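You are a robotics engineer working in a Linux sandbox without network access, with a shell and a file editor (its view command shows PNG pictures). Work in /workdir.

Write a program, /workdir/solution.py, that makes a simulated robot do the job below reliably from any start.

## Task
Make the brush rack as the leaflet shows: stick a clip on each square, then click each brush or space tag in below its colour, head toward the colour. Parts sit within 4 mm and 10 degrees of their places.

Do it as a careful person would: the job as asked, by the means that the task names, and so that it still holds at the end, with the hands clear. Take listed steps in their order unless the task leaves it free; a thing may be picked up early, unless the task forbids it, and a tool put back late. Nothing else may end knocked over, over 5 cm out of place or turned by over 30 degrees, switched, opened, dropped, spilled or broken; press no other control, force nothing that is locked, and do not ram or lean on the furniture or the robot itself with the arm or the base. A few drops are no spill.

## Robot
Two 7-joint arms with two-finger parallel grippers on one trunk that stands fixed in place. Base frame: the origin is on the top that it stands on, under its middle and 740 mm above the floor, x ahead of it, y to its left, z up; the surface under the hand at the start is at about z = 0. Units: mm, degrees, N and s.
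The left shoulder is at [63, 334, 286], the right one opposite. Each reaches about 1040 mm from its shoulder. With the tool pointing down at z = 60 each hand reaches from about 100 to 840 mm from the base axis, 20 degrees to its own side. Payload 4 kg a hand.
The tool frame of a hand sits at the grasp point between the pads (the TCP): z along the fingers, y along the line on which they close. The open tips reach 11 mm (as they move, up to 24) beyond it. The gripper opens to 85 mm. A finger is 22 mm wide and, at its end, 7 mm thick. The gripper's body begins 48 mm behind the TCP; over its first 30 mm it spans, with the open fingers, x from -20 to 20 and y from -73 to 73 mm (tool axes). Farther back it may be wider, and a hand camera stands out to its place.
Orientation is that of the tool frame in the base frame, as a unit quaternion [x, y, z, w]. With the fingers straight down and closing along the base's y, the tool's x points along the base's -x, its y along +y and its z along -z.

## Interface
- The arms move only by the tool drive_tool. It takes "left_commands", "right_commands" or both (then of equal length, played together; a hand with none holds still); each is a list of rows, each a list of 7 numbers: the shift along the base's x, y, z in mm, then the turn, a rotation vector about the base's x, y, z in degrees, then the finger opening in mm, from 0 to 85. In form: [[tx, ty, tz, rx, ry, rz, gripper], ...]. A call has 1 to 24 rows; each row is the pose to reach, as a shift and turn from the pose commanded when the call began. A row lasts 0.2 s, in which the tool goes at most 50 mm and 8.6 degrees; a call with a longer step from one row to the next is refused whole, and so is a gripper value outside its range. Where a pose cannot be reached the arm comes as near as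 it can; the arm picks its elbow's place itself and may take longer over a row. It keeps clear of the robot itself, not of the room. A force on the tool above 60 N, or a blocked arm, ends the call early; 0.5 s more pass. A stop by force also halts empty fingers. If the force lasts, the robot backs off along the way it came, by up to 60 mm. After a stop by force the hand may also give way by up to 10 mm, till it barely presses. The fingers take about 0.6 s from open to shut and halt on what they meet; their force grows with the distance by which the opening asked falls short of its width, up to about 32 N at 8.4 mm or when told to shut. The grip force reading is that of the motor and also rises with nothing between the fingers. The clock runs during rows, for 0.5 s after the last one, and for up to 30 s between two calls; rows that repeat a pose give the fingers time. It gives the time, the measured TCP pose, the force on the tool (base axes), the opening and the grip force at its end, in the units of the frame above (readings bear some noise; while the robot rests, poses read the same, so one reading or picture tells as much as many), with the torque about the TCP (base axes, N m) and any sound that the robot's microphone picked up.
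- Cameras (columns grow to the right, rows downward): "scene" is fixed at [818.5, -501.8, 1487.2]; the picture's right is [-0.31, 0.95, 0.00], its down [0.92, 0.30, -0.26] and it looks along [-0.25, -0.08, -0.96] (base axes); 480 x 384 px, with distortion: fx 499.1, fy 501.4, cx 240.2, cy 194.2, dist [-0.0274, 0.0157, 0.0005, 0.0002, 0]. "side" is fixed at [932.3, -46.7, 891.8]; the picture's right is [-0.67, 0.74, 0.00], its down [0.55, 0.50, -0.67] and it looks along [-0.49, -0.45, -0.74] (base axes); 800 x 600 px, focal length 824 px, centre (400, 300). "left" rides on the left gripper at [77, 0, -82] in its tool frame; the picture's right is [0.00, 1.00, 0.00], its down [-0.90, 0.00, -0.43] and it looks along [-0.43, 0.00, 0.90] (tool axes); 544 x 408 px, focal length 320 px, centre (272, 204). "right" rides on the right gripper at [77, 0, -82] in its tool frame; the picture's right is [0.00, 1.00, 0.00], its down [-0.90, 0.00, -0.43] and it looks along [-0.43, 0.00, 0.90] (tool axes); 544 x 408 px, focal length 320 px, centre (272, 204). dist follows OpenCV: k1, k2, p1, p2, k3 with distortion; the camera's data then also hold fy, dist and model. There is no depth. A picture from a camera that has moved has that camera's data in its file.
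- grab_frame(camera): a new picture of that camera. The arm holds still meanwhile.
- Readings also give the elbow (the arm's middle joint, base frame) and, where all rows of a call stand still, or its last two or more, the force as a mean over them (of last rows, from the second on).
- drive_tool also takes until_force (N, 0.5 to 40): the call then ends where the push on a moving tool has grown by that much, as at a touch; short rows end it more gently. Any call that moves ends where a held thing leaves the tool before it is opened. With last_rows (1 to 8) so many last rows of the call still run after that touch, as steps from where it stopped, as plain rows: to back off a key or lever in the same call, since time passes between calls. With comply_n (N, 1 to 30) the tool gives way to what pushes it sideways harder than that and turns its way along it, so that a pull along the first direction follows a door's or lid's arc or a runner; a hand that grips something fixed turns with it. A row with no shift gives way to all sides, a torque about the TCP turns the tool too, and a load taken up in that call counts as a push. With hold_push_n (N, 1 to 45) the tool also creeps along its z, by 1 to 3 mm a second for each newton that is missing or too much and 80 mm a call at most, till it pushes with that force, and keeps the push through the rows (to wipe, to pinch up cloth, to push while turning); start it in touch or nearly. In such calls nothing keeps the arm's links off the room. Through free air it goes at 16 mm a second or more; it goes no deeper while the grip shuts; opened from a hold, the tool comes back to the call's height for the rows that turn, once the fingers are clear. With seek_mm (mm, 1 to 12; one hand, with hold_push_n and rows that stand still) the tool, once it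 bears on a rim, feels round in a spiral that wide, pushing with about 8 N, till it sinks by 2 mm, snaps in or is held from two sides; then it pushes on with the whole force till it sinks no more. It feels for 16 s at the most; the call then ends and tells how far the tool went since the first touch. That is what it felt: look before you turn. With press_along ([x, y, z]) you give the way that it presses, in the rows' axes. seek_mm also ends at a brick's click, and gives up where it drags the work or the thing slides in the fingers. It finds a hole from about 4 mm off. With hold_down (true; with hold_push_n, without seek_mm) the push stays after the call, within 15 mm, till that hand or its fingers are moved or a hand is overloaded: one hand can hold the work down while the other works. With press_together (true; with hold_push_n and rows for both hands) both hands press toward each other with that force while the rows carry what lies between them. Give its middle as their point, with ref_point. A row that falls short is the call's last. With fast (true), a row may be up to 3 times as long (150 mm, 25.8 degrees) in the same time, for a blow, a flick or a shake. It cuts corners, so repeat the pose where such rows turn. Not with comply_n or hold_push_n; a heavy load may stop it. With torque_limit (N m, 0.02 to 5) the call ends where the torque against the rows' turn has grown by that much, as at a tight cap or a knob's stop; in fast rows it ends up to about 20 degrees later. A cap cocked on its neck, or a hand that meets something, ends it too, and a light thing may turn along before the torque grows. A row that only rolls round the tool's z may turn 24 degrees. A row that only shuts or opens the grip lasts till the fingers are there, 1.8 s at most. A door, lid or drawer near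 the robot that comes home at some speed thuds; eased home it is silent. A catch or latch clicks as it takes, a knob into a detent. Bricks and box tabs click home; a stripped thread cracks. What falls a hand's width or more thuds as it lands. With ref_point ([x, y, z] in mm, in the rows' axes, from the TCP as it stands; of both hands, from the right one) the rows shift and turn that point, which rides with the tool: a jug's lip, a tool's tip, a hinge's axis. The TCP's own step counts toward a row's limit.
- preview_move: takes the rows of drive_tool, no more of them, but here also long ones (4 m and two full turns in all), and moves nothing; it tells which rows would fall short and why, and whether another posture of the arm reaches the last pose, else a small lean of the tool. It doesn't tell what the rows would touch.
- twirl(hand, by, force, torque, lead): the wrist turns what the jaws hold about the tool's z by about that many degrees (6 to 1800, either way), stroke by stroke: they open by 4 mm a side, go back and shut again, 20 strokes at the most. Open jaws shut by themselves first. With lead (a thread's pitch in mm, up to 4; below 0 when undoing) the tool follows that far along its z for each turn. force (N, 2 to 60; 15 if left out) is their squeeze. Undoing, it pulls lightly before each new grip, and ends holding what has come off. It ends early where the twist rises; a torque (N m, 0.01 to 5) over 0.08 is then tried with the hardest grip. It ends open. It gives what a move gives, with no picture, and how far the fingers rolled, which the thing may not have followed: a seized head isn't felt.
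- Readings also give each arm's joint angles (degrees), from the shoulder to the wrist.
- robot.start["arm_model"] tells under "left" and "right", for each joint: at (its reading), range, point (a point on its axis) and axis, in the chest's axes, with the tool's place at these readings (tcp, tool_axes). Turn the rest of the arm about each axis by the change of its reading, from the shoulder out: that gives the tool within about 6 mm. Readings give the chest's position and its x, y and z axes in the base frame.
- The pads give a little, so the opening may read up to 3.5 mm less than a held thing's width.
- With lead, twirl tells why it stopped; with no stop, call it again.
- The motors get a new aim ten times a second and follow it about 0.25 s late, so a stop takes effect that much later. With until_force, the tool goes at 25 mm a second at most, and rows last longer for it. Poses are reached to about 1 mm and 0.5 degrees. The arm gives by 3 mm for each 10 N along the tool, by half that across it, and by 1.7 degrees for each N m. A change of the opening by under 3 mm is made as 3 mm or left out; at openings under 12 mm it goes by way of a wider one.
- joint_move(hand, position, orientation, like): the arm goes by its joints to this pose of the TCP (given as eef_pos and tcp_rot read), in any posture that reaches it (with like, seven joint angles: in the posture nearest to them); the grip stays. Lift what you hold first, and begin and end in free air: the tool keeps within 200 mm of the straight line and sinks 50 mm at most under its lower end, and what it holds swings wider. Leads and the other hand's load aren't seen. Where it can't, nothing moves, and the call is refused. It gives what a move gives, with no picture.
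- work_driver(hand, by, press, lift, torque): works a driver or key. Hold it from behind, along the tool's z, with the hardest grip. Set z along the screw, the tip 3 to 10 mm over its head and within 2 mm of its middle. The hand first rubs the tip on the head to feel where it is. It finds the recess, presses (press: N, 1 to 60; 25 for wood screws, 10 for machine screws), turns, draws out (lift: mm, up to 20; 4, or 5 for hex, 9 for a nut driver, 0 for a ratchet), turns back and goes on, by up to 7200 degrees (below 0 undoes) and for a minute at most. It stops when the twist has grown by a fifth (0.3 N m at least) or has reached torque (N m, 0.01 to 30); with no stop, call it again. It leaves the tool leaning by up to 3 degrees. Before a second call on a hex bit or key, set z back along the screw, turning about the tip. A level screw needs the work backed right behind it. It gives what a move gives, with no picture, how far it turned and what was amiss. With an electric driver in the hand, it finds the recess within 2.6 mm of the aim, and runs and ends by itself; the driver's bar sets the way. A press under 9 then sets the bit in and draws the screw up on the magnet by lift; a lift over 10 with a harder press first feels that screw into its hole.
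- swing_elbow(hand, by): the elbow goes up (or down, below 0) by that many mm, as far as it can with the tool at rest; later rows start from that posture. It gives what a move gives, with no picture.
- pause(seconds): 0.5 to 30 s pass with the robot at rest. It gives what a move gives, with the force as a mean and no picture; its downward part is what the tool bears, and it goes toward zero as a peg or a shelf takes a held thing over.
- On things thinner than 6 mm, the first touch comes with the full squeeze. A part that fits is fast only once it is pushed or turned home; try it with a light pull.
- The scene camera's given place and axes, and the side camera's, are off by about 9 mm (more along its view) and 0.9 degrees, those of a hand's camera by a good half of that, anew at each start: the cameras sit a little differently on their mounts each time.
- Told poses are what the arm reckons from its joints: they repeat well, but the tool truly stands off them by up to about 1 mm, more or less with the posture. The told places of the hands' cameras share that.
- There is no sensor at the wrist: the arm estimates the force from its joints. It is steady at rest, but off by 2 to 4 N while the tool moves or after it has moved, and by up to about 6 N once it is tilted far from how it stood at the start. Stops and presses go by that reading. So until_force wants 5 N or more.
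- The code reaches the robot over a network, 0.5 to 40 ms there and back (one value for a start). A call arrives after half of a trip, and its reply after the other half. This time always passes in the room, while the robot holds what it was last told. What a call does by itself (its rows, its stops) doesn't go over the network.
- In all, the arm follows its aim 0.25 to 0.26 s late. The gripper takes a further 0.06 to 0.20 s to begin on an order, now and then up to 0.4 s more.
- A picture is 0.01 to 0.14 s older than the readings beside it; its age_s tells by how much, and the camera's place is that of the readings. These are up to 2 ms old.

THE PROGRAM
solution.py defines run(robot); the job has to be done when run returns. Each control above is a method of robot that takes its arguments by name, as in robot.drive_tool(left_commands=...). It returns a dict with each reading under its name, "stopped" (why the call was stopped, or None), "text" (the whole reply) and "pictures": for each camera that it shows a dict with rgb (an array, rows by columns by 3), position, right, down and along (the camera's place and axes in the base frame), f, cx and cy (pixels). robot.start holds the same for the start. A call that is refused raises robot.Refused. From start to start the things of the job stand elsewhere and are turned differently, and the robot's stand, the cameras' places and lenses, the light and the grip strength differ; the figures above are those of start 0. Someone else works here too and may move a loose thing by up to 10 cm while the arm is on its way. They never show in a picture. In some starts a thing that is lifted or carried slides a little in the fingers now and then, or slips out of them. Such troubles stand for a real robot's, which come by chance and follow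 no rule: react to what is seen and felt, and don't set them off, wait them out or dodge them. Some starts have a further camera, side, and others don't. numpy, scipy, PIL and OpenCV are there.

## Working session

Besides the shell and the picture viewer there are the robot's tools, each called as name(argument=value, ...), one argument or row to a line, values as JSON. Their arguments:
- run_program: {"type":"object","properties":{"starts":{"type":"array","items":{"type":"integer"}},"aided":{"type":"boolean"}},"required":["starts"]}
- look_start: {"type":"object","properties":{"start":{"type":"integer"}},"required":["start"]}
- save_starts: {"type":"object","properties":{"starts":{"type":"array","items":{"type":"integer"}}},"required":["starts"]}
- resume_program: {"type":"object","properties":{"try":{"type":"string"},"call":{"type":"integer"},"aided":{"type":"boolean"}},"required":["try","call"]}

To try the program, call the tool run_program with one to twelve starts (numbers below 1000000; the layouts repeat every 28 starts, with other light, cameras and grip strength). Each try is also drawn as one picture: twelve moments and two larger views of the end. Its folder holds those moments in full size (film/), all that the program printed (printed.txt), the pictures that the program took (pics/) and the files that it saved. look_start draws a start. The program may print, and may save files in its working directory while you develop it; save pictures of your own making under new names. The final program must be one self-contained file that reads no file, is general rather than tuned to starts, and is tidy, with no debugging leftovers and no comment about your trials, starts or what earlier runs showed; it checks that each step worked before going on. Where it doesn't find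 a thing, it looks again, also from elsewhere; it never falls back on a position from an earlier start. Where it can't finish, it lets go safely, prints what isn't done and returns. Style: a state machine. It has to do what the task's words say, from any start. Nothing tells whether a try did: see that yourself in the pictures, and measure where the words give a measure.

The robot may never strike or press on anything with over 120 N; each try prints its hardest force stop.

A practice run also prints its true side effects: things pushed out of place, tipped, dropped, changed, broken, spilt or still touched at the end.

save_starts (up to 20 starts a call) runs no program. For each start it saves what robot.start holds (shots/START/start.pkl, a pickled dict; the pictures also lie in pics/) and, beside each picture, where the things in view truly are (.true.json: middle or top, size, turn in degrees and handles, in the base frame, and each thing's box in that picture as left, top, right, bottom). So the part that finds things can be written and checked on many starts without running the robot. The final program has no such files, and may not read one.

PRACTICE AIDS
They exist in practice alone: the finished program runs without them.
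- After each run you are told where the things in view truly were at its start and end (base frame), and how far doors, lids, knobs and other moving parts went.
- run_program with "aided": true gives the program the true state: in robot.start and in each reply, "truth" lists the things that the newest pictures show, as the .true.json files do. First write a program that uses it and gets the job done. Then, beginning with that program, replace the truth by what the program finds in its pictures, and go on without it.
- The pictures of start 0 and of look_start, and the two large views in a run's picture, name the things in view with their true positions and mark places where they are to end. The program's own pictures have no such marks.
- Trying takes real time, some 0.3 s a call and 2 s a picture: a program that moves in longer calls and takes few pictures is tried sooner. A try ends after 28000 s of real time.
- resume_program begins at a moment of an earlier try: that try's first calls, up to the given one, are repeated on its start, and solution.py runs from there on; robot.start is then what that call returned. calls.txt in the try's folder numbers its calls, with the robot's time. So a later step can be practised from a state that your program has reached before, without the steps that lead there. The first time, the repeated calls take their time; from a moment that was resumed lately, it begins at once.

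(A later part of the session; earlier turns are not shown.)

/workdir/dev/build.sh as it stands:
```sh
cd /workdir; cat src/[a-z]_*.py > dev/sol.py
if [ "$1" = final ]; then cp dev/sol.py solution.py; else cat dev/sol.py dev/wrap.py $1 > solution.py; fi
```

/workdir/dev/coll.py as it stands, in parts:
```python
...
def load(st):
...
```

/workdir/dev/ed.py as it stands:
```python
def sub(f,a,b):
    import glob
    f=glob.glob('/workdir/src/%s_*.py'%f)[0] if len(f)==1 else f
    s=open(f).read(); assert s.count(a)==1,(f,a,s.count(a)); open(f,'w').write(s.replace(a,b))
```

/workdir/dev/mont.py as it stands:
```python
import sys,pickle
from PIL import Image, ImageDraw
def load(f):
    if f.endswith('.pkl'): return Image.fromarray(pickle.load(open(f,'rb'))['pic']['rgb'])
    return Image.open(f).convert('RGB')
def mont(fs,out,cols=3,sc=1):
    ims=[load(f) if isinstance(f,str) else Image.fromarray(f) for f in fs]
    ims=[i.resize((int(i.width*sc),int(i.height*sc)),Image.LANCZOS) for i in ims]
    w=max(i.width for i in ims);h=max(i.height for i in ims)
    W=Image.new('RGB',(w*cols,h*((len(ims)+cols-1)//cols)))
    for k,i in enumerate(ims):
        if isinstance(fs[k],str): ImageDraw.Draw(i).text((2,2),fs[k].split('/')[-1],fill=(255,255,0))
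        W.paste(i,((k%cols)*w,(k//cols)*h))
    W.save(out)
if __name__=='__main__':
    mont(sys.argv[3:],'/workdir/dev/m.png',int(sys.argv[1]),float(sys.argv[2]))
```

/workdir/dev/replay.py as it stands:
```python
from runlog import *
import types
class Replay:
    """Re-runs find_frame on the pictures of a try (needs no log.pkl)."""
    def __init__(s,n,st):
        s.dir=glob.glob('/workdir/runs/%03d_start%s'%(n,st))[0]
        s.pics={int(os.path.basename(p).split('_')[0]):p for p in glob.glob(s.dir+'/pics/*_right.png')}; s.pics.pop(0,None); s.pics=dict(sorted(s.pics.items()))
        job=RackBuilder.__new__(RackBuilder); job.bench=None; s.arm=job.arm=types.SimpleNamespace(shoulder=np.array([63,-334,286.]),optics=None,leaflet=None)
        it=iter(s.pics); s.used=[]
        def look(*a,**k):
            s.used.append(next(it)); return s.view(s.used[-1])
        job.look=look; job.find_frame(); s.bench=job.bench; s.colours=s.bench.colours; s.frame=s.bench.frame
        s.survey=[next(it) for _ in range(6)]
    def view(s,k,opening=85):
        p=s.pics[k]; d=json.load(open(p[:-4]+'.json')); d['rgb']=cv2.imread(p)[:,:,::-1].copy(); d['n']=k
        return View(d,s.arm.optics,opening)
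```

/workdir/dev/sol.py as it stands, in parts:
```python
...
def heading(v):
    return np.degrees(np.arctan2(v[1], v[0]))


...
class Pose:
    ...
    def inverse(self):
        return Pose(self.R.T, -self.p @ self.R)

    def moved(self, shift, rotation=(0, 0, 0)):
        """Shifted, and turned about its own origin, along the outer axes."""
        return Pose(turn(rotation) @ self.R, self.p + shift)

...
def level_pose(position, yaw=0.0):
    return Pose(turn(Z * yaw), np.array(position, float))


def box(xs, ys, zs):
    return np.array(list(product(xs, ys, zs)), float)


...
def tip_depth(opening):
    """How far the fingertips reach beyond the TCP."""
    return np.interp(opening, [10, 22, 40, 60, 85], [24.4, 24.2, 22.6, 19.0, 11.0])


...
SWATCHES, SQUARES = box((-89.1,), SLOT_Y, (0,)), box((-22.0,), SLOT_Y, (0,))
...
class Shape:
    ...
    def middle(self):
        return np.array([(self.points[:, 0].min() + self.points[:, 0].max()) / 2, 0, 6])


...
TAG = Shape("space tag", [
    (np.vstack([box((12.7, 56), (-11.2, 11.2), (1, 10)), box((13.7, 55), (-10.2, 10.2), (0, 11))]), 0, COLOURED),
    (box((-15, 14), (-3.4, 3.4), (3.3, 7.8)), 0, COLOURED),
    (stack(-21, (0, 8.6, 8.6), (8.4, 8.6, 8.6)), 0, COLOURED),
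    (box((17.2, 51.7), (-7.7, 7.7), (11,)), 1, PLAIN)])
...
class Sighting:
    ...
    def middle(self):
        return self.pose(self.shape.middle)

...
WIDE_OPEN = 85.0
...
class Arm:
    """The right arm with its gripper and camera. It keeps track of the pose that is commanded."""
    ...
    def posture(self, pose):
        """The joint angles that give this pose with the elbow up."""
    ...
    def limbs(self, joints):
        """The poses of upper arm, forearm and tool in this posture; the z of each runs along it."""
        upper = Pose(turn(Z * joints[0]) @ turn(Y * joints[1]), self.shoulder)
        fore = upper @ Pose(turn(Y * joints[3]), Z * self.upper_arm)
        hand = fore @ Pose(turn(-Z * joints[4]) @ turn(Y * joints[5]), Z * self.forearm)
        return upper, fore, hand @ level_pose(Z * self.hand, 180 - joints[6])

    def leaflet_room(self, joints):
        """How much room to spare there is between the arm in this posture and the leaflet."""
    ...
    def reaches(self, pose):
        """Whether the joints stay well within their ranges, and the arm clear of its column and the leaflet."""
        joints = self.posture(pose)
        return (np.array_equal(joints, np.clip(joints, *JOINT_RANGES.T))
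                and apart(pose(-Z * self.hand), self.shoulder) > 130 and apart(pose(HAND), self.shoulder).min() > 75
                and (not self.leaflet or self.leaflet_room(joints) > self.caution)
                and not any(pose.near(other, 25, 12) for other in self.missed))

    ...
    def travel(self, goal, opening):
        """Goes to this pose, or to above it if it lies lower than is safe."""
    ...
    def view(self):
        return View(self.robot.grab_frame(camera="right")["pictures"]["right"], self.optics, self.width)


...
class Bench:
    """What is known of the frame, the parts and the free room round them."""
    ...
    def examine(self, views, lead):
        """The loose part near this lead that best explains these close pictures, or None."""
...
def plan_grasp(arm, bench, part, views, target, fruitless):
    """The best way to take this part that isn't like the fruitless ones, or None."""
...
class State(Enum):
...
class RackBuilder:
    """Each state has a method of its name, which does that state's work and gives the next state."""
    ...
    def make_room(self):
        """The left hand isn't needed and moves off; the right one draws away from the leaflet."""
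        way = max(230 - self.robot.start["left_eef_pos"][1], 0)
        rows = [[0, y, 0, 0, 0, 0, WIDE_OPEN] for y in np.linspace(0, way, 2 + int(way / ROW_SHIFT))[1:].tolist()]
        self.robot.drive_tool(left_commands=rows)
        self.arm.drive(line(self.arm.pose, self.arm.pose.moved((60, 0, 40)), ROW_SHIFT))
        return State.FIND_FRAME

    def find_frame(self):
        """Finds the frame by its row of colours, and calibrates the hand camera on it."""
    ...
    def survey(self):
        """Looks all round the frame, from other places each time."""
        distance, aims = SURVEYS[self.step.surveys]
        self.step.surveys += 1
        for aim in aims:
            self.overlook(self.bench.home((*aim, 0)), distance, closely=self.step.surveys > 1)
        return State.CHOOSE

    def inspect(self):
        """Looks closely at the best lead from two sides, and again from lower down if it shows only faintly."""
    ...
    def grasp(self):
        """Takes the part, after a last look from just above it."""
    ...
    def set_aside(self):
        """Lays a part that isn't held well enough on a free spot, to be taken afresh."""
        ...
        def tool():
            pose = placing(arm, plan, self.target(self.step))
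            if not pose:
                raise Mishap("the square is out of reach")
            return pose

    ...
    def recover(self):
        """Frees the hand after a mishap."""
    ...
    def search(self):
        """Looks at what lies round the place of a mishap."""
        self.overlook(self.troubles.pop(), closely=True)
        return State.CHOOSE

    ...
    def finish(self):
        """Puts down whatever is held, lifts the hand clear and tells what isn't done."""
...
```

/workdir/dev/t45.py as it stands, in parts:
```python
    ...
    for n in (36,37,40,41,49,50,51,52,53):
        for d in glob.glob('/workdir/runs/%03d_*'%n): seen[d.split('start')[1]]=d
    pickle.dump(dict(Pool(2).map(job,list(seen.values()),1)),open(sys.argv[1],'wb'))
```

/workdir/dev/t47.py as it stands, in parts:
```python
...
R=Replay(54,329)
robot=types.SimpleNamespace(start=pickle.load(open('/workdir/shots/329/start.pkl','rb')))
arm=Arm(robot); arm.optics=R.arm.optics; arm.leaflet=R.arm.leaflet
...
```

View /workdir/runs/054_start329/film.png

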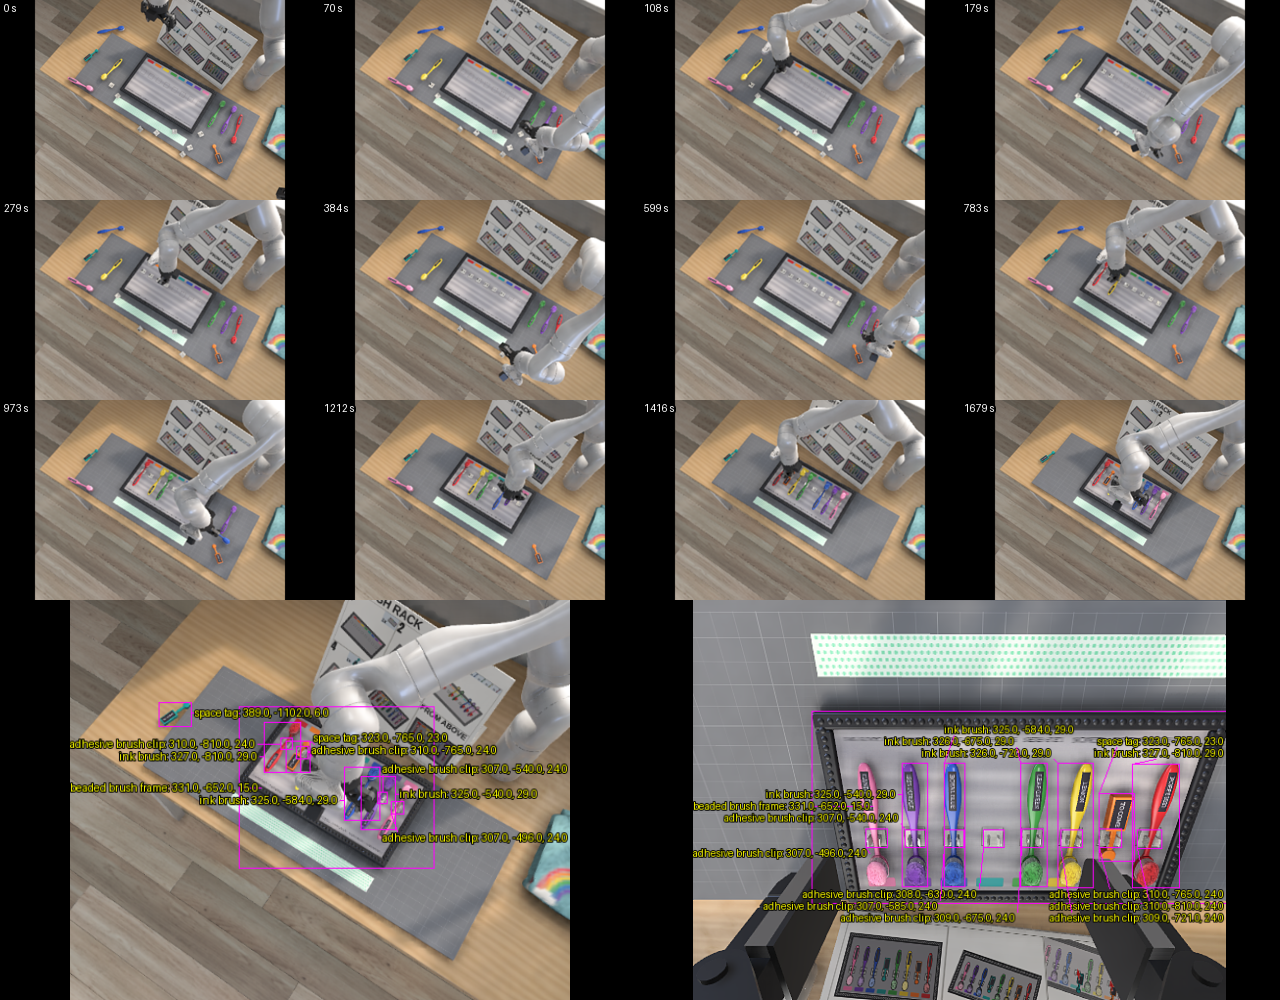

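```bash
cd /workdir && grep -l "leant" runs/*/printed.txt | head -20; grep -h "leant" runs/*/printed.txt | cut -c1-260 | sort | uniq -c | sort -rn | head -12; grep -l "leant\|leaflet_room" dev/*.py; ls dev/*.py | tr '\n' ' '; cat dev/runlog.py | head -50
```

```text
runs/029_start21/printed.txt
runs/029_start5/printed.txt
runs/031_start21/printed.txt
runs/036_start8/printed.txt
      1      #94 ['the right upper arm leant on something, up to 18 N'] F [-1.5, 0.3, 0.1] w 84.8 [362.4, -1070.6, 236.1]
      1      #93 ['the right upper arm leant on something, up to 47 N'] F [-1.6, -1.1, -0.6] w 37.6 [371.5, -1094.0, 89.4]
      1      #92 ['the right upper arm leant on something, up to 62 N', 'stopped in row 12 (right hand): the arm was blocked (upper arm on something outside); the commanded pose is now the measured one'] F [0.7, -0.4, -1.5] w 37.9 [371.3, -1094.0, 61.9]
      1      #614 ['the right upper arm leant on something, up to 6 N', 'hardest press of base, trunk or arm so far: 61 N', 'stops so far: 1'] F [1.5, 2.1, -1.9] w 16.1 [291.2, -910.2, 90.3]
      1      #613 ['the right upper arm leant on something, up to 50 N', 'hardest press of base, trunk or arm so far: 61 N', 'stops so far: 1'] F [-0.9, 0.3, -2.9] w 16.1 [336.9, -1081.3, 103.8]
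      1      #612 ['the right upper arm leant on something, up to 53 N', 'hardest press of base, trunk or arm so far: 61 N', 'stops so far: 1'] F [-3.4, -0.2, 1.4] w 16.1 [336.0, -1084.5, 39.5]
      1      #611 ['the right upper arm leant on something, up to 44 N', 'hardest press of base, trunk or arm so far: 61 N', 'stops so far: 1'] F [-1.1, 0.8, -0.5] w 33.1 [335.1, -1083.3, 36.7]
      1      #601 ['the right upper arm leant on something, up to 19 N', 'hardest press of base, trunk or arm so far: 61 N', 'stops so far: 1'] F [-1.2, -0.9, 0.4] w 85.2 [327.9, -1073.9, 237.7]
      1      #600 ['the right upper arm leant on something, up to 52 N', 'hardest press of base, trunk or arm so far: 61 N', 'stops so far: 1'] F [0.0, -0.5, -3.1] w 33.6 [331.4, -1088.0, 89.9]
      1      #599 ['the right upper arm leant on something, up to 61 N', 'hardest press of base, trunk or arm so far: 61 N', 'stops so far: 1', 'stopped in row 19 (right hand): the arm was blocked (upper arm on something outside); the commanded pose is now the measure
      1      #539 ['the right upper arm leant on something, up to 29 N'] F [0.8, 0.7, -1.0] w 45.2 [405.7, -352.5, 81.5]
      1      #538 ['the right upper arm leant on something, up to 29 N'] F [1.5, 0.6, -0.4] w 45.2 [405.8, -353.1, 40.8]
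dev/e_collect.py
dev/final_052.py
dev/sol.py
dev/t11.py
dev/t47.py
dev/t7.py
dev/t8.py
dev/wrap.py
dev/base.py dev/c_keep.py dev/cdig.py dev/chain.py dev/clipset.py dev/coll.py dev/collect.py dev/data.py dev/e_bond.py dev/e_collect.py dev/e_fall.py dev/e_joint.py dev/e_roll.py dev/e_stress.py dev/ed.py dev/final_052.py dev/geo.py dev/meas.py dev/mont.py dev/p1.py dev/p2.py dev/p3.py dev/p4.py dev/prelude.py dev/replay.py dev/runlog.py dev/showlog.py dev/sol.py dev/t1.py dev/t10.py dev/t11.py dev/t12.py dev/t13.py dev/t14.py dev/t15.py dev/t16.py dev/t17.py dev/t18.py dev/t19.py dev/t2.py dev/t20.py dev/t21.py dev/t22.py dev/t23.py dev/t24.py dev/t25.py dev/t26.py dev/t27.py dev/t28.py dev/t29.py dev/t3.py dev/t30.py dev/t31.py dev/t32.py dev/t33.py dev/t34.py dev/t35.py dev/t36.py dev/t37.py dev/t38.py dev/t39.py dev/t4.py dev/t40.py dev/t41.py dev/t42.py dev/t43.py dev/t44.py dev/t45.py dev/t46.py dev/t47.py dev/t5.py dev/t6.py dev/t7.py dev/t8.py dev/t9.py dev/t_cal.py dev/t_clip.py dev/t_col.py dev/t_dims.py dev/t_plan.py dev/t_spots.py dev/t_survey.py dev/t_x.py dev/truth.py dev/wrap.py import glob, json, pickle, re, sys, os
import numpy as np, cv2
sys.path.insert(0,'/workdir/dev')
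from sol import *
from mont import mont
np.set_printoptions(precision=2, suppress=True, linewidth=200)
class Run:
    def __init__(s,n,st=''):
        s.dir=glob.glob('/workdir/runs/%03d_start%s'%(n,st if st!='' else '*'))[0]
        s.log=pickle.load(open(s.dir+'/log.pkl','rb'))
        s.optics=Optics(); s.optics.seat=Pose(*s.log['seat']); s.optics.white=s.log['white']
        s.colours=s.log['colours']
        if s.log['frame']: s.frame=Pose(*s.log['frame']); s.home=Pose(*s.log['home'])
        grabs=[int(l.split()[0]) for l in open(s.dir+'/calls.txt') if 'grab_frame' in l]
        for r in map(int,re.findall(r'#(\d+) REFUSED',open(s.dir+'/printed.txt').read())): grabs=[g+(g>=r) for g in grabs]
        pics=sorted((p for p in glob.glob(s.dir+'/pics/*.png') if not os.path.basename(p).startswith('000')),key=lambda p:int(os.path.basename(p).split('_')[0]))
        s.pics=dict(zip(grabs,pics)); s.calls={c[0]:c for c in s.log['calls']}
    def before(s,call):
        return s.calls[max(k for k in s.calls if k<=call)]
    def view(s,call):
        p=s.pics[call]; d=json.load(open(p[:-4]+'.json')); d['rgb']=cv2.imread(p)[:,:,::-1].copy(); d['n']=call
        return View(d,s.optics,s.before(call)[5])
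    def truth(s,call):
        return s.calls[min(k for k in s.calls if k>=call)][8]
    def show(s,a,b,cols=4,scale=0.7):
        ims=[]
        for k,p in s.pics.items():
            if a<=k<=b:
                im=cv2.imread(p); cv2.putText(im,'#%d'%k,(4,20),0,0.7,(0,255,255),2); ims.append(im)
        sheet(ims,cols,scale)
def sheet(ims,cols=4,scale=1.0,out='/workdir/dev/m.png'):
    h=max(i.shape[0] for i in ims); w=max(i.shape[1] for i in ims)
    rows=(len(ims)+cols-1)//cols; M=np.zeros((rows*h,min(cols,len(ims))*w,3),np.uint8)
    for k,i in enumerate(ims): M[k//cols*h:k//cols*h+i.shape[0],k%cols*w:k%cols*w+i.shape[1]]=i
    cv2.imwrite(out,cv2.resize(M,None,fx=scale,fy=scale,interpolation=cv2.INTER_AREA if scale<1 else cv2.INTER_CUBIC))
def draw(view,parts,zoom=2,around=None,half=80):
    im=cv2.resize(view.picture['rgb'][:,:,::-1].copy(),None,fx=zoom,fy=zoom,interpolation=cv2.INTER_CUBIC)
    for (shape,pose),col in zip(parts,[(0,0,255),(0,255,255),(255,0,255),(0,255,0)]*10):
        pts,_=Drawing(shape,pose,view).edges()
        for u,v in (view.project(pose(pts))+0.5)*zoom-0.5 if len(pts) else []: cv2.circle(im,(int(round(u)),int(round(v))),1,col,-1)
    if around is not None:
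        u,v=np.clip(view.project(around),half,np.array(view.shape[::-1])-half).astype(int)*zoom
        im=im[v-half*zoom:v+half*zoom,u-half*zoom:u+half*zoom].copy()
    cv2.putText(im,'#%s'%view.picture.get('n',''),(4,16),0,0.5,(0,255,255),1)
    return im
if __name__=='__main__':
    a=sys.argv; Run(int(a[1]),a[2]).show(int(a[3]),int(a[4]),*([int(a[5]),float(a[6])] if len(a)>5 else []))
```

```bash
cd /workdir/dev && cp ../solution.py final_054.py && cat > e_leaf.py <<'E'


def run(robot):
    job = RackBuilder(robot)
    job.make_room(); job.find_frame()
    arm = job.arm
    print("leaflet", arm.leaflet.p.round(), round(heading(arm.leaflet.R @ Y), 1), arm.shoulder.round())
    for j1 in (-50, -56, -64, -72, -80):
        q = lambda j2: np.array([j1, j2, 0, 22, 0, 35, 0.])
        j2 = 50.0
        while arm.leaflet_room(q(j2)) > 3 and j2 < 90:
            j2 += 0.5
        if j2 >= 90:
            print(j1, "free"); continue
        arm.travel(arm.limbs(q(j2 - 6))[2], WIDE_OPEN)
        def go(j):
            pose = arm.limbs(q(j))[2]
            return robot.joint_move(hand="right", position=pose.p.tolist(), like=q(j).tolist(), orientation=Rotation.from_matrix(pose.R).as_quat().tolist())
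        top = j2 - 6
        while j2 < 92:
            r = go(j2)
            if "leant" in r["text"] or r["stopped"]:
                break
            j2 += 0.5
        print(j1, j2, "room", round(arm.leaflet_room(q(j2)), 1), np.round(r["right_joint angles"], 1)[:4], re.findall("leant.*", r["text"]))
        go(top)
E
cat sol.py e_leaf.py > ../solution.py
```

```text
(no output)
```

run_program(
  starts=[329,21,49,5,301,313],
  aided=true,
)

```text
start 329: the program ran to its end; ended at 185 s after 178 calls; force stops 0; side effects: none; picture: runs/056_start329/film.png
truly, at the start (base frame, mm): beaded brush frame middle [330.0, -651.0, 15.0], turned 91.0 degrees; adhesive brush clip middle [452.0, -902.0, 15.0], turned 89.0 degrees; adhesive brush clip middle [557.0, -662.0, 11.0], turned 164.0 degrees; adhesive brush clip middle [480.0, -521.0, 15.0], turned 123.0 degrees; adhesive brush clip middle [425.0, -415.0, 15.0], turned 150.0 degrees; adhesive brush clip middle [480.0, -843.0, 15.0], turned 163.0 degrees; adhesive brush clip middle [505.0, -425.0, 15.0], turned 143.0 degrees; adhesive brush clip middle [530.0, -588.0, 15.0], turned -16.0 degrees; adhesive brush clip middle [549.0, -437.0, 12.0], turned -21.0 degrees; ink brush middle [316.0, -287.0, 20.0], turned -80.0 degrees; space tag middle [463.0, -310.0, 14.0], turned 140.0 degrees; ink brush middle [384.0, -948.0, 20.0], turned -96.0 degrees; ink brush middle [305.0, -402.0, 20.0], turned 89.0 degrees; space tag middle [374.0, -1089.0, 11.0], turned 74.0 degrees; ink brush middle [200.0, -1095.0, 6.0], turned -139.0 degrees; ink brush middle [300.0, -341.0, 20.0], turned 93.0 degrees
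truly, at the end (base frame, mm): beaded brush frame middle [330.0, -651.0, 15.0], turned 91.0 degrees; adhesive brush clip middle [452.0, -902.0, 15.0], turned 89.0 degrees; adhesive brush clip middle [557.0, -662.0, 11.0], turned 164.0 degrees; adhesive brush clip middle [480.0, -521.0, 15.0], turned 123.0 degrees; adhesive brush clip middle [425.0, -415.0, 15.0], turned 150.0 degrees; adhesive brush clip middle [480.0, -843.0, 15.0], turned 163.0 degrees; adhesive brush clip middle [505.0, -425.0, 15.0], turned 143.0 degrees; adhesive brush clip middle [530.0, -588.0, 15.0], turned -16.0 degrees; adhesive brush clip middle [549.0, -437.0, 12.0], turned -21.0 degrees; ink brush middle [316.0, -287.0, 20.0], turned -80.0 degrees; space tag middle [463.0, -310.0, 14.0], turned 140.0 degrees; ink brush middle [384.0, -948.0, 20.0], turned -96.0 degrees; ink brush middle [305.0, -402.0, 20.0], turned 89.0 degrees; space tag middle [374.0, -1089.0, 11.0], turned 74.0 degrees; ink brush middle [200.0, -1095.0, 6.0], turned -139.0 degrees; ink brush middle [300.0, -341.0, 20.0], turned 93.0 degrees
leaflet [ 152. -642.    0.] 82.6 [  60. -330.  286.]
-50 92.0 room -7.8 [-47.5  87.8   7.3  17.4] []
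-56 83.0 room -9.1 [-56.   83.    1.1  22.2] ['leant on something, up to 5 N']
-64 77.5 room -10.5 [-63.6  77.3   2.7  22.3] ['leant on something, up to 12 N']
-72 75.0 room -11.2 [-72.1  75.    0.8  22. ] ['leant on something, up to 7 N']
-80 75.5 room -13.5 [-79.7  75.5   2.6  21.8] ['leant on something, up to 4 N']

start 21: the program ran to its end; ended at 173 s after 163 calls; force stops 0; side effects: none; picture: runs/056_start21/film.png
truly, at the start (base frame, mm): beaded brush frame middle [330.0, -651.0, 15.0], turned 91.0 degrees; adhesive brush clip middle [452.0, -902.0, 15.0], turned 89.0 degrees; adhesive brush clip middle [557.0, -662.0, 11.0], turned 164.0 degrees; adhesive brush clip middle [480.0, -521.0, 15.0], turned 123.0 degrees; adhesive brush clip middle [425.0, -415.0, 15.0], turned 150.0 degrees; adhesive brush clip middle [480.0, -843.0, 15.0], turned 163.0 degrees; adhesive brush clip middle [505.0, -425.0, 15.0], turned 143.0 degrees; adhesive brush clip middle [530.0, -588.0, 15.0], turned -16.0 degrees; adhesive brush clip middle [549.0, -437.0, 12.0], turned -21.0 degrees; ink brush middle [316.0, -287.0, 20.0], turned -80.0 degrees; space tag middle [463.0, -310.0, 14.0], turned 140.0 degrees; ink brush middle [384.0, -948.0, 20.0], turned -96.0 degrees; ink brush middle [305.0, -402.0, 20.0], turned 89.0 degrees; space tag middle [374.0, -1089.0, 11.0], turned 74.0 degrees; ink brush middle [200.0, -1095.0, 6.0], turned -139.0 degrees; ink brush middle [300.0, -341.0, 20.0], turned 93.0 degrees
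truly, at the end (base frame, mm): beaded brush frame middle [330.0, -651.0, 15.0], turned 91.0 degrees; adhesive brush clip middle [452.0, -902.0, 15.0], turned 89.0 degrees; adhesive brush clip middle [557.0, -662.0, 11.0], turned 164.0 degrees; adhesive brush clip middle [480.0, -521.0, 15.0], turned 123.0 degrees; adhesive brush clip middle [425.0, -415.0, 15.0], turned 150.0 degrees; adhesive brush clip middle [480.0, -843.0, 15.0], turned 163.0 degrees; adhesive brush clip middle [505.0, -425.0, 15.0], turned 143.0 degrees; adhesive brush clip middle [530.0, -588.0, 15.0], turned -16.0 degrees; adhesive brush clip middle [549.0, -437.0, 12.0], turned -21.0 degrees; ink brush middle [316.0, -287.0, 20.0], turned -80.0 degrees; space tag middle [463.0, -310.0, 14.0], turned 140.0 degrees; ink brush middle [384.0, -948.0, 20.0], turned -96.0 degrees; ink brush middle [305.0, -402.0, 20.0], turned 89.0 degrees; space tag middle [374.0, -1089.0, 11.0], turned 74.0 degrees; ink brush middle [200.0, -1095.0, 6.0], turned -139.0 degrees; ink brush middle [300.0, -341.0, 20.0], turned 93.0 degrees
leaflet [ 152. -648.    0.] 81.7 [  60. -330.  286.]
-50 92.0 room -7.7 [-47.4  87.7   7.7  17.6] []
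-56 83.5 room -8.9 [-55.9  83.1   1.   22.4] ['leant on something, up to 5 N']
-64 77.5 room -10.1 [-63.7  77.6   2.2  21.5] ['leant on something, up to 12 N']
-72 75.0 room -11.0 [-71.5  75.2   3.3  21.3] ['leant on something, up to 6 N']
-80 76.0 room -12.8 [-79.8  76.3   1.6  21.3] ['leant on something, up to 8 N']

start 49: the program ran to its end; ended at 186 s after 181 calls; force stops 1, the hardest at 60 N; side effects: none; picture: runs/056_start49/film.png
truly, at the start (base frame, mm): beaded brush frame middle [330.0, -651.0, 15.0], turned 91.0 degrees; adhesive brush clip middle [452.0, -902.0, 15.0], turned 89.0 degrees; adhesive brush clip middle [557.0, -662.0, 11.0], turned 164.0 degrees; adhesive brush clip middle [480.0, -521.0, 15.0], turned 123.0 degrees; adhesive brush clip middle [425.0, -415.0, 15.0], turned 150.0 degrees; adhesive brush clip middle [480.0, -843.0, 15.0], turned 163.0 degrees; adhesive brush clip middle [505.0, -425.0, 15.0], turned 143.0 degrees; adhesive brush clip middle [530.0, -588.0, 15.0], turned -16.0 degrees; adhesive brush clip middle [549.0, -437.0, 12.0], turned -21.0 degrees; ink brush middle [316.0, -287.0, 20.0], turned -80.0 degrees; space tag middle [463.0, -310.0, 14.0], turned 140.0 degrees; ink brush middle [384.0, -948.0, 20.0], turned -96.0 degrees; ink brush middle [305.0, -402.0, 20.0], turned 89.0 degrees; space tag middle [374.0, -1089.0, 11.0], turned 74.0 degrees; ink brush middle [200.0, -1095.0, 6.0], turned -139.0 degrees; ink brush middle [300.0, -341.0, 20.0], turned 93.0 degrees
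truly, at the end (base frame, mm): beaded brush frame middle [330.0, -651.0, 15.0], turned 91.0 degrees; adhesive brush clip middle [452.0, -902.0, 15.0], turned 89.0 degrees; adhesive brush clip middle [557.0, -662.0, 11.0], turned 164.0 degrees; adhesive brush clip middle [480.0, -521.0, 15.0], turned 123.0 degrees; adhesive brush clip middle [425.0, -415.0, 15.0], turned 150.0 degrees; adhesive brush clip middle [480.0, -843.0, 15.0], turned 163.0 degrees; adhesive brush clip middle [505.0, -425.0, 15.0], turned 143.0 degrees; adhesive brush clip middle [530.0, -588.0, 15.0], turned -16.0 degrees; adhesive brush clip middle [549.0, -437.0, 12.0], turned -21.0 degrees; ink brush middle [316.0, -287.0, 20.0], turned -80.0 degrees; space tag middle [463.0, -310.0, 14.0], turned 140.0 degrees; ink brush middle [384.0, -948.0, 20.0], turned -96.0 degrees; ink brush middle [305.0, -402.0, 20.0], turned 89.0 degrees; space tag middle [374.0, -1089.0, 11.0], turned 74.0 degrees; ink brush middle [200.0, -1095.0, 6.0], turned -139.0 degrees; ink brush middle [300.0, -341.0, 20.0], turned 93.0 degrees
leaflet [ 152. -647.    0.] 81.6 [  60. -330.  286.]
-50 92.0 room -9.2 [-47.4  87.7   7.3  17.8] []
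-56 89.5 room -14.2 [-52.7  83.1   9.2  24.3] []
-64 77.0 room -10.2 [-63.9  77.2   1.4  21.5] ['leant on something, up to 7 N']
-72 75.0 room -11.5 [-71.7  75.1   2.7  21.4] ['leant on something, up to 6 N']
-80 75.5 room -12.4 [-80.   75.6   0.5  21.7] ['leant on something, up to 7 N']

start 5: the program ran to its end; ended at 75 s after 49 calls; force stops 2, the hardest at 108 N; side effects: none; picture: runs/056_start5/film.png
truly, at the start (base frame, mm): beaded brush frame middle [332.0, -650.0, 15.0], turned 90.0 degrees; adhesive brush clip middle [393.0, -1035.0, 15.0], turned 169.0 degrees; adhesive brush clip middle [530.0, -887.0, 15.0], turned -165.0 degrees; adhesive brush clip middle [557.0, -710.0, 11.0], turned -5.0 degrees; adhesive brush clip middle [508.0, -518.0, 15.0], turned -175.0 degrees; adhesive brush clip middle [517.0, -421.0, 15.0], turned 127.0 degrees; adhesive brush clip middle [512.0, -556.0, 15.0], turned -83.0 degrees; adhesive brush clip middle [507.0, -259.0, 15.0], turned 34.0 degrees; adhesive brush clip middle [348.0, -338.0, 15.0], turned 62.0 degrees; ink brush middle [279.0, -293.0, 20.0], turned 87.0 degrees; space tag middle [515.0, -342.0, 14.0], turned -91.0 degrees; ink brush middle [249.0, -987.0, 20.0], turned -144.0 degrees; ink brush middle [210.0, -380.0, 17.0], turned 76.0 degrees; space tag middle [341.0, -943.0, 14.0], turned -14.0 degrees; ink brush middle [476.0, -1069.0, 19.0], turned -24.0 degrees; ink brush middle [300.0, -238.0, 20.0], turned -93.0 degrees
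truly, at the end (base frame, mm): beaded brush frame middle [332.0, -650.0, 15.0], turned 90.0 degrees; adhesive brush clip middle [393.0, -1035.0, 15.0], turned 169.0 degrees; adhesive brush clip middle [530.0, -887.0, 15.0], turned -165.0 degrees; adhesive brush clip middle [557.0, -710.0, 11.0], turned -5.0 degrees; adhesive brush clip middle [508.0, -518.0, 15.0], turned -175.0 degrees; adhesive brush clip middle [517.0, -421.0, 15.0], turned 127.0 degrees; adhesive brush clip middle [512.0, -556.0, 15.0], turned -83.0 degrees; adhesive brush clip middle [507.0, -259.0, 15.0], turned 34.0 degrees; adhesive brush clip middle [348.0, -338.0, 15.0], turned 62.0 degrees; ink brush middle [279.0, -293.0, 20.0], turned 87.0 degrees; space tag middle [515.0, -342.0, 14.0], turned -91.0 degrees; ink brush middle [249.0, -987.0, 20.0], turned -144.0 degrees; ink brush middle [210.0, -380.0, 17.0], turned 76.0 degrees; space tag middle [341.0, -943.0, 14.0], turned -14.0 degrees; ink brush middle [476.0, -1069.0, 19.0], turned -24.0 degrees; ink brush middle [300.0, -238.0, 20.0], turned -93.0 degrees
leaflet [ 134. -654.    0.] 87.1 [  60. -330.  286.]
-50 free
-56 free
-64 free
-72 89.0 room 3.0 [-72.   82.7   1.   21.5] []
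-80 89.0 room -10.3 [-79.7  82.4   2.2  24.2] []

start 301: the program ran to its end; ended at 192 s after 193 calls; force stops 1, the hardest at 61 N; side effects: none; picture: runs/056_start301/film.png
truly, at the start (base frame, mm): beaded brush frame middle [330.0, -651.0, 15.0], turned 91.0 degrees; adhesive brush clip middle [452.0, -902.0, 15.0], turned 89.0 degrees; adhesive brush clip middle [557.0, -662.0, 11.0], turned 164.0 degrees; adhesive brush clip middle [480.0, -522.0, 15.0], turned 123.0 degrees; adhesive brush clip middle [425.0, -415.0, 15.0], turned 150.0 degrees; adhesive brush clip middle [480.0, -844.0, 15.0], turned 163.0 degrees; adhesive brush clip middle [505.0, -425.0, 15.0], turned 143.0 degrees; adhesive brush clip middle [529.0, -588.0, 15.0], turned -16.0 degrees; adhesive brush clip middle [549.0, -437.0, 12.0], turned -21.0 degrees; ink brush middle [316.0, -287.0, 20.0], turned -80.0 degrees; space tag middle [463.0, -311.0, 14.0], turned 140.0 degrees; ink brush middle [383.0, -948.0, 20.0], turned -96.0 degrees; ink brush middle [305.0, -402.0, 20.0], turned 89.0 degrees; space tag middle [374.0, -1089.0, 11.0], turned 74.0 degrees; ink brush middle [200.0, -1095.0, 6.0], turned -139.0 degrees; ink brush middle [300.0, -341.0, 20.0], turned 93.0 degrees
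truly, at the end (base frame, mm): beaded brush frame middle [330.0, -651.0, 15.0], turned 91.0 degrees; adhesive brush clip middle [452.0, -902.0, 15.0], turned 89.0 degrees; adhesive brush clip middle [557.0, -662.0, 11.0], turned 164.0 degrees; adhesive brush clip middle [480.0, -522.0, 15.0], turned 123.0 degrees; adhesive brush clip middle [425.0, -415.0, 15.0], turned 150.0 degrees; adhesive brush clip middle [480.0, -844.0, 15.0], turned 163.0 degrees; adhesive brush clip middle [505.0, -425.0, 15.0], turned 143.0 degrees; adhesive brush clip middle [529.0, -588.0, 15.0], turned -16.0 degrees; adhesive brush clip middle [549.0, -437.0, 12.0], turned -21.0 degrees; ink brush middle [316.0, -287.0, 20.0], turned -80.0 degrees; space tag middle [463.0, -311.0, 14.0], turned 140.0 degrees; ink brush middle [383.0, -948.0, 20.0], turned -96.0 degrees; ink brush middle [305.0, -402.0, 20.0], turned 89.0 degrees; space tag middle [374.0, -1089.0, 11.0], turned 74.0 degrees; ink brush middle [200.0, -1095.0, 6.0], turned -139.0 degrees; ink brush middle [300.0, -341.0, 20.0], turned 93.0 degrees
leaflet [ 152. -642.    0.] 82.5 [  60. -330.  286.]
-50 92.0 room -8.5 [-47.3  87.8   7.5  17.5] []
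-56 89.5 room -13.6 [-53.4  83.5   5.7  23.2] []
-64 77.0 room -10.4 [-64.   77.1   1.2  21.8] ['leant on something, up to 6 N']
-72 75.0 room -11.4 [-71.8  75.2   2.5  21.7] ['leant on something, up to 5 N']
-80 76.0 room -14.3 [-80.   75.9   0.5  22.6] ['leant on something, up to 6 N']

start 313: the program ran to its end; ended at 65 s after 40 calls; force stops 1, the hardest at 66 N; side effects: none; picture: runs/056_start313/film.png
truly, at the start (base frame, mm): beaded brush frame middle [332.0, -650.0, 15.0], turned 90.0 degrees; adhesive brush clip middle [393.0, -1035.0, 15.0], turned 169.0 degrees; adhesive brush clip middle [530.0, -887.0, 15.0], turned -165.0 degrees; adhesive brush clip middle [557.0, -710.0, 11.0], turned -5.0 degrees; adhesive brush clip middle [508.0, -518.0, 15.0], turned -175.0 degrees; adhesive brush clip middle [517.0, -421.0, 15.0], turned 127.0 degrees; adhesive brush clip middle [512.0, -556.0, 15.0], turned -83.0 degrees; adhesive brush clip middle [507.0, -259.0, 15.0], turned 34.0 degrees; adhesive brush clip middle [348.0, -338.0, 15.0], turned 62.0 degrees; ink brush middle [279.0, -293.0, 20.0], turned 87.0 degrees; space tag middle [515.0, -342.0, 14.0], turned -91.0 degrees; ink brush middle [249.0, -987.0, 20.0], turned -144.0 degrees; ink brush middle [210.0, -380.0, 17.0], turned 76.0 degrees; space tag middle [341.0, -943.0, 14.0], turned -14.0 degrees; ink brush middle [476.0, -1069.0, 19.0], turned -24.0 degrees; ink brush middle [300.0, -238.0, 20.0], turned -93.0 degrees
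truly, at the end (base frame, mm): beaded brush frame middle [332.0, -650.0, 15.0], turned 90.0 degrees; adhesive brush clip middle [393.0, -1035.0, 15.0], turned 169.0 degrees; adhesive brush clip middle [530.0, -887.0, 15.0], turned -165.0 degrees; adhesive brush clip middle [557.0, -710.0, 11.0], turned -5.0 degrees; adhesive brush clip middle [508.0, -518.0, 15.0], turned -175.0 degrees; adhesive brush clip middle [517.0, -421.0, 15.0], turned 127.0 degrees; adhesive brush clip middle [512.0, -556.0, 15.0], turned -83.0 degrees; adhesive brush clip middle [507.0, -259.0, 15.0], turned 34.0 degrees; adhesive brush clip middle [348.0, -338.0, 15.0], turned 62.0 degrees; ink brush middle [279.0, -293.0, 20.0], turned 87.0 degrees; space tag middle [515.0, -342.0, 14.0], turned -91.0 degrees; ink brush middle [249.0, -987.0, 20.0], turned -144.0 degrees; ink brush middle [210.0, -380.0, 17.0], turned 76.0 degrees; space tag middle [341.0, -943.0, 14.0], turned -14.0 degrees; ink brush middle [476.0, -1069.0, 19.0], turned -24.0 degrees; ink brush middle [300.0, -238.0, 20.0], turned -93.0 degrees
leaflet [ 131. -685.    0.] 86.9 [  60. -330.  286.]
-50 free
-56 free
-64 free
-72 free
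-80 89.5 room -8.7 [-79.8  82.5   1.5  24.2] []
```

```bash
cd /workdir/dev && sh build.sh final && cat > t48.py <<'E'
from replay import *
from multiprocessing import Pool
import sys
def job(d):
    n,st=d.split('/')[-1].split('_start')
    try: R=Replay(int(n),st)
    except Exception as e: print('FAIL',d,repr(e)); return st,None
    L=R.arm.leaflet
    return int(st),(L.R,L.p,int(n))
if __name__=='__main__':
    cv2.setNumThreads(1); seen={}
    for n in (36,37,40,41,49,50,51,52,53,54,56):
        for d in glob.glob('/workdir/runs/%03d_*'%n): seen[d.split('start')[1]]=d
    D=dict(Pool(2).map(job,list(seen.values()),1)); pickle.dump(D,open('leaf.pkl','wb'))
    robot=types.SimpleNamespace(start=pickle.load(open('/workdir/shots/329/start.pkl','rb'))); arm=Arm(robot)
    for lay in range(28):
        out=[]
        for st in sorted(D):
            if st%28==lay and D[st]:
                L=arm.leaflet=Pose(*D[st][:2]); c=L((0,210,297))
                out.append('%d:(%d,%d %d° r%d,%d)'%(st,c[0],c[1],heading(L.R@Y),arm.leaflet_room(np.array([-56,78,0,40,0,30,0.])),arm.leaflet_room(np.array([-78,72,0,40,0,30,0.]))))
        print(lay,' '.join(out))
E
python t48.py
```

```text
FAIL /workdir/runs/056_start5 StopIteration()
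FAIL /workdir/runs/056_start49 StopIteration()
FAIL /workdir/runs/056_start301 StopIteration()
FAIL /workdir/runs/056_start313 StopIteration()
FAIL /workdir/runs/056_start329 StopIteration()
FAIL /workdir/runs/056_start21 StopIteration()Traceback (most recent call last):
  File "/workdir/dev/t48.py", line 18, in <module>
    for st in sorted(D):
              ~~~~~~^^^
TypeError: '<' not supported between instances of 'str' and 'int'
```

```bash
cd /workdir/dev && sed -i 's/s.survey=\[next(it) for _ in range(6)\]/s.survey=[next(it,None) for _ in range(6)]/' replay.py && sed -i 's/return st,None/return int(st),None/' t48.py && python t48.py
```

```text
0 0:(-6,-401 92° r32,17) 308:(-12,-406 94° r38,23)
1 1:(16,-429 90° r26,10) 197:(16,-429 89° r26,9) 309:(21,-432 88° r24,8)
2 2:(-13,-439 95° r53,35) 114:(-16,-436 96° r53,36) 310:(-16,-436 96° r54,37)
3 3:(13,-397 88° r14,0) 311:(15,-395 88° r11,-1)
4 4:(147,-423 81° r-11,24) 312:(147,-419 81° r-11,23)
5 5:(15,-472 87° r50,19) 313:(16,-468 86° r47,17)
6 6:(9,-416 92° r23,9) 118:(9,-416 92° r23,9) 230:(4,-417 92° r28,13) 314:(10,-421 92° r25,10)
7 7:(53,-515 88° r38,13) 315:(55,-521 88° r41,15)
8 8:(152,-410 88° r-8,25) 316:(151,-406 88° r-9,24)
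9 9:(31,-439 84° r21,3) 37:(31,-439 85° r21,4) 233:(33,-439 84° r20,3) 317:(30,-440 85° r22,4)
10 10:(40,-477 80° r32,6) 38:(40,-472 80° r30,5) 150:(40,-490 78° r37,9) 234:(40,-473 80° r30,6) 318:(40,-477 80° r32,7)
11 11:(0,-484 93° r68,33) 319:(0,-482 93° r67,32)
12 12:(63,-451 76° r5,-2) 320:(62,-447 77° r4,-3)
13 13:(-20,-502 97° r92,52) 321:(-18,-501 96° r90,50)
14 14:(44,-425 89° r4,-5) 322:(43,-425 89° r5,-4)
15 15:(2,-407 94° r26,12) 183:(0,-414 95° r30,16) 323:(2,-407 95° r26,12)
16 16:(44,-477 82° r29,5) 212:(47,-471 81° r24,3) 324:(44,-479 82° r30,5)
17 17:(55,-465 75° r16,0) 325:(55,-465 75° r16,0)
18 18:(-17,-454 99° r65,41) 326:(-9,-456 98° r60,35)
19 19:(-20,-419 97° r49,34) 47:(-10,-417 96° r40,25) 327:(-18,-419 97° r48,33)
20 48:(54,-455 78° r12,-1) 300:(55,-445 78° r8,-2) 328:(56,-454 78° r11,-1)
21 21:(58,-422 81° r-5,-7) 49:(58,-421 81° r-6,-7) 301:(55,-417 82° r-6,-8) 329:(58,-416 81° r-8,-8)
22 22:(49,-461 86° r19,1) 50:(49,-455 86° r17,0) 302:(48,-455 86° r17,0) 330:(42,-461 86° r24,3)
23 23:(-30,-419 100° r58,43) 303:(-30,-419 99° r58,43)
24 24:(-24,-509 101° r98,57) 108:(-23,-503 101° r94,54) 304:(-24,-505 102° r96,56)
25 53:(34,-467 82° r33,7) 305:(33,-477 82° r37,10)
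26 54:(21,-475 89° r46,16) 110:(22,-480 89° r48,16) 222:(21,-475 89° r46,16) 306:(21,-481 89° r49,17)
27 55:(0,-483 93° r68,33) 195:(-1,-474 93° r65,31) 307:(0,-476 92° r64,30)
```

```bash
cd /workdir/dev && python - <<'E'
from ed import sub
sub('d','''    def reaches(self, pose):
''','''    def reaches(self, pose, leeway=0.0):
''')
sub('d','''self.leaflet_room(joints) > self.caution)''','''self.leaflet_room(joints) > self.caution - leeway)''')
sub('f','''        if cost + lack > min(lowest, HOPELESS_COST) or not all(map(arm.reaches, poses)):
''','''        if cost + lack > min(lowest, HOPELESS_COST) or not all(arm.reaches(pose, LEEWAY) for pose in poses):
''')
sub('f','''        cost += 0 if grasp.direct''','''        cost += 6 * max(0, *(-arm.leaflet_room(arm.posture(pose)) for pose in poses))
        cost += 0 if grasp.direct''')
sub('f','''DETOUR_COST, HOPELESS_COST = 25, 280
''','''LEEWAY = 5.5  # so much of the arm's margin from the leaflet may be given up for a part that is hard to reach
DETOUR_COST, HOPELESS_COST = 25, 280
''')
E
sh build.sh; cat > t49.py <<'E'
from replay import *
import sol
np.set_printoptions(precision=1,suppress=True,linewidth=220)
R=Replay(54,329)
robot=types.SimpleNamespace(start=pickle.load(open('/workdir/shots/329/start.pkl','rb')))
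arm=Arm(robot); arm.optics=R.arm.optics; arm.leaflet=R.arm.leaflet
b=R.bench
for ks in ((912,915),(928,932),(936,940),(944,948)):
    views=[R.view(k) for k in ks]
    lead=Sighting(TAG,level_pose((375,-1095,4)),1,4)
    part=b.examine(views,lead); print(part.middle,part.pose.tilt)
    for sol.LEEWAY in (0,5.5):
        g=plan_grasp(arm,b,part,views,b.frame@level_pose(SQUARES[4]),[])
        if g: print('  ',sol.LEEWAY,g.hold.point,g.tool.p,g.tool.R@Z,g.tool.R@Y,round(g.opening),'bite',round(tip_depth(g.hold.width)-g.tool.inverse()(part.pose(g.hold.point))[2],1),'room',[round(arm.leaflet_room(arm.posture(p)),1) for p in (g.tool,g.hover,g.tool.moved(Z*60))],'tips',part.pose.inverse()(g.tool(box((-11,11),(-21.6,21.6),(tip_depth(43),)))).tolist().__class__(np.round(part.pose.inverse()(g.tool(box((-11,11),(-21.6,21.6),(tip_depth(43),)))),1).tolist()))
E
python t49.py
```

```text
[  374.2 -1089.4    11.1] 21.08206283217962
   0 (34.3, 7.3, 5.5) [  398.2 -1078.7    31.4] [-0.1 -0.7 -0.7] [-1.  -0.   0.1] 61 bite 1.2 room [np.float64(0.6), np.float64(8.8), np.float64(4.9)] tips [[54.7, 12.6, -0.3], [13.0, 2.3, 4.0], [58.8, 4.5, 19.7], [17.1, -5.8, 24.0]]
   5.5 (34.3, 7.3, 5.5) [  400.9 -1078.7    32.2] [-0.2 -0.7 -0.7] [-1.   0.3  0.1] 55 bite 0.1 room [np.float64(-2.6), np.float64(5.4), np.float64(1.4)] tips [[55.9, 8.6, 2.1], [12.7, 8.7, 2.4], [56.0, -0.5, 22.1], [12.8, -0.4, 22.4]]
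[  388.2 -1100.7     3.2] 6.514822611631403
   5.5 (34.3, 7.3, 5.5) [  414.3 -1087.2    23.8] [-0.2 -0.7 -0.6] [-1.   0.3  0. ] 56 bite -1.4 room [np.float64(-3.2), np.float64(6.5), np.float64(1.0)] tips [[55.9, 10.4, 3.9], [12.8, 10.3, 2.8], [55.5, -1.8, 22.2], [12.3, -1.9, 21.1]]
[  388.3 -1100.6     4.4] 7.406014998933523
   5.5 (34.3, 7.3, 5.5) [  414.5 -1086.7    23. ] [-0.2 -0.8 -0.6] [-1.   0.3  0. ] 56 bite 0.3 room [np.float64(-2.8), np.float64(7.5), np.float64(1.2)] tips [[56.0, 8.7, 2.7], [12.8, 8.6, 1.8], [55.6, -1.5, 22.2], [12.4, -1.6, 21.3]]
[  388.2 -1100.6     6. ] 0.0
   5.5 (34.3, 7.3, 5.5) [  414.5 -1086.6    24.3] [-0.2 -0.8 -0.6] [-1.   0.3  0. ] 55 bite 0.0 room [np.float64(-2.7), np.float64(7.3), np.float64(1.3)] tips [[55.9, 9.3, 2.6], [12.7, 9.3, 2.6], [55.9, -3.4, 20.6], [12.7, -3.4, 20.6]]
```

```bash
cd /workdir/dev && python - <<'E'
from replay import *
R=Replay(54,329); o=R.arm.optics; L=R.arm.leaflet
P=lambda p:'Pose(np.array(%r), np.array(%r))'%(p.R.tolist(),p.p.tolist())
open('e_far.py','w').write('''

def run(robot):
    job = RackBuilder(robot); arm = job.arm
    arm.optics.seat = %s; arm.optics.white = np.float32(%r); arm.leaflet = %s
    job.bench = b = Bench(%s, np.array(%r), arm.leaflet)
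    job.step = job.steps[12]
    job.survey()
    for _ in range(4):
        try:
            s = job.inspect(); print(s, job.part and (job.part.middle.round(), job.part.pose.tilt))
            s = job.grasp(); print(s, job.plan.hold.point, arm.width, arm.caution)
            arm.view()
            if s is State.PLACE: break
            job.set_aside(); print("aside", arm.caution)
        except Mishap as e:
            print(e, arm.width, arm.caution); job.recover(); job.search()
    job.finish()
'''%(P(o.seat),o.white.tolist(),P(L),P(R.frame),R.colours.tolist()))
E
cat sol.py e_far.py > ../solution.py; grep -n "arm_model" -r ../src | head
```

```text
../src/d_arm.py:39:        model = robot.start["arm_model"]["right"]
```

resume_program(
  try="054_start329",
  call=934,
)

```text
start 329: the program crashed; ended at 1588 s after 20 calls; force stops 0; side effects: none; picture: runs/057_start329/film.png
truly, at the start (base frame, mm): beaded brush frame middle [330.0, -651.0, 15.0], turned 91.0 degrees; adhesive brush clip middle [452.0, -902.0, 15.0], turned 89.0 degrees; adhesive brush clip middle [557.0, -662.0, 11.0], turned 164.0 degrees; adhesive brush clip middle [480.0, -521.0, 15.0], turned 123.0 degrees; adhesive brush clip middle [425.0, -415.0, 15.0], turned 150.0 degrees; adhesive brush clip middle [480.0, -843.0, 15.0], turned 163.0 degrees; adhesive brush clip middle [505.0, -425.0, 15.0], turned 143.0 degrees; adhesive brush clip middle [530.0, -588.0, 15.0], turned -16.0 degrees; adhesive brush clip middle [549.0, -437.0, 12.0], turned -21.0 degrees; ink brush middle [316.0, -287.0, 20.0], turned -80.0 degrees; space tag middle [463.0, -310.0, 14.0], turned 140.0 degrees; ink brush middle [384.0, -948.0, 20.0], turned -96.0 degrees;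 ink brush middle [305.0, -402.0, 20.0], turned 89.0 degrees; space tag middle [374.0, -1089.0, 11.0], turned 74.0 degrees; ink brush middle [200.0, -1095.0, 6.0], turned -139.0 degrees; ink brush middle [300.0, -341.0, 20.0], turned 93.0 degrees
truly, at the end (base frame, mm): beaded brush frame middle [331.0, -652.0, 15.0], turned 91.0 degrees; adhesive brush clip middle [310.0, -765.0, 24.0], turned 91.0 degrees; adhesive brush clip middle [307.0, -496.0, 24.0], turned 91.0 degrees; adhesive brush clip middle [308.0, -630.0, 24.0], turned 90.0 degrees; adhesive brush clip middle [310.0, -810.0, 24.0], turned 91.0 degrees; adhesive brush clip middle [307.0, -585.0, 24.0], turned 91.0 degrees; adhesive brush clip middle [309.0, -721.0, 24.0], turned 91.0 degrees; adhesive brush clip middle [309.0, -675.0, 24.0], turned -89.0 degrees; adhesive brush clip middle [307.0, -540.0, 24.0], turned -89.0 degrees; ink brush middle [327.0, -810.0, 29.0], turned 91.0 degrees; space tag middle [323.0, -765.0, 23.0], turned 91.0 degrees; ink brush middle [326.0, -720.0, 29.0], turned 90.0 degrees; ink brush middle [326.0, -675.0, 29.0], turned 92.0 degrees; space tag middle [389.0, -1102.0, 6.0], turned 73.0 degrees; ink brush middle [325.0, -584.0, 29.0], turned 91.0 degrees; ink brush middle [325.0, -540.0, 29.0], turned 91.0 degrees
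State.GRASP (array([  388., -1101.,     6.]), np.float64(0.0))
Traceback (most recent call last):
  File "solution.py", line 1746, in run
    s = job.grasp(); print(s, job.plan.hold.point, arm.width, arm.caution)
  File "solution.py", line 1605, in grasp
    plan = self.plan = plan_grasp(arm, bench, part, self.views, self.target(step), step.fruitless)
                                                                ~~~~~~~~~~~^^^^^^
  File "solution.py", line 1467, in target
    place = place * X + self.bench.fitted[step.slot, None].pose.p * Y + MOUTH_Z * Z
                        ~~~~~~~~~~~~~~~~~^^^^^^^^^^^^^^^^^
KeyError: (4, None)
```

```bash
cd /workdir/dev && sed -i 's/^    job.step = job.steps\[12\]/    job.step = job.steps[12]; b.fitted[4, None] = Sighting(CLIP, level_pose(SQUARES[4]), 1)/' e_far.py && cat sol.py e_far.py > ../solution.py
```

```text
(no output)
```

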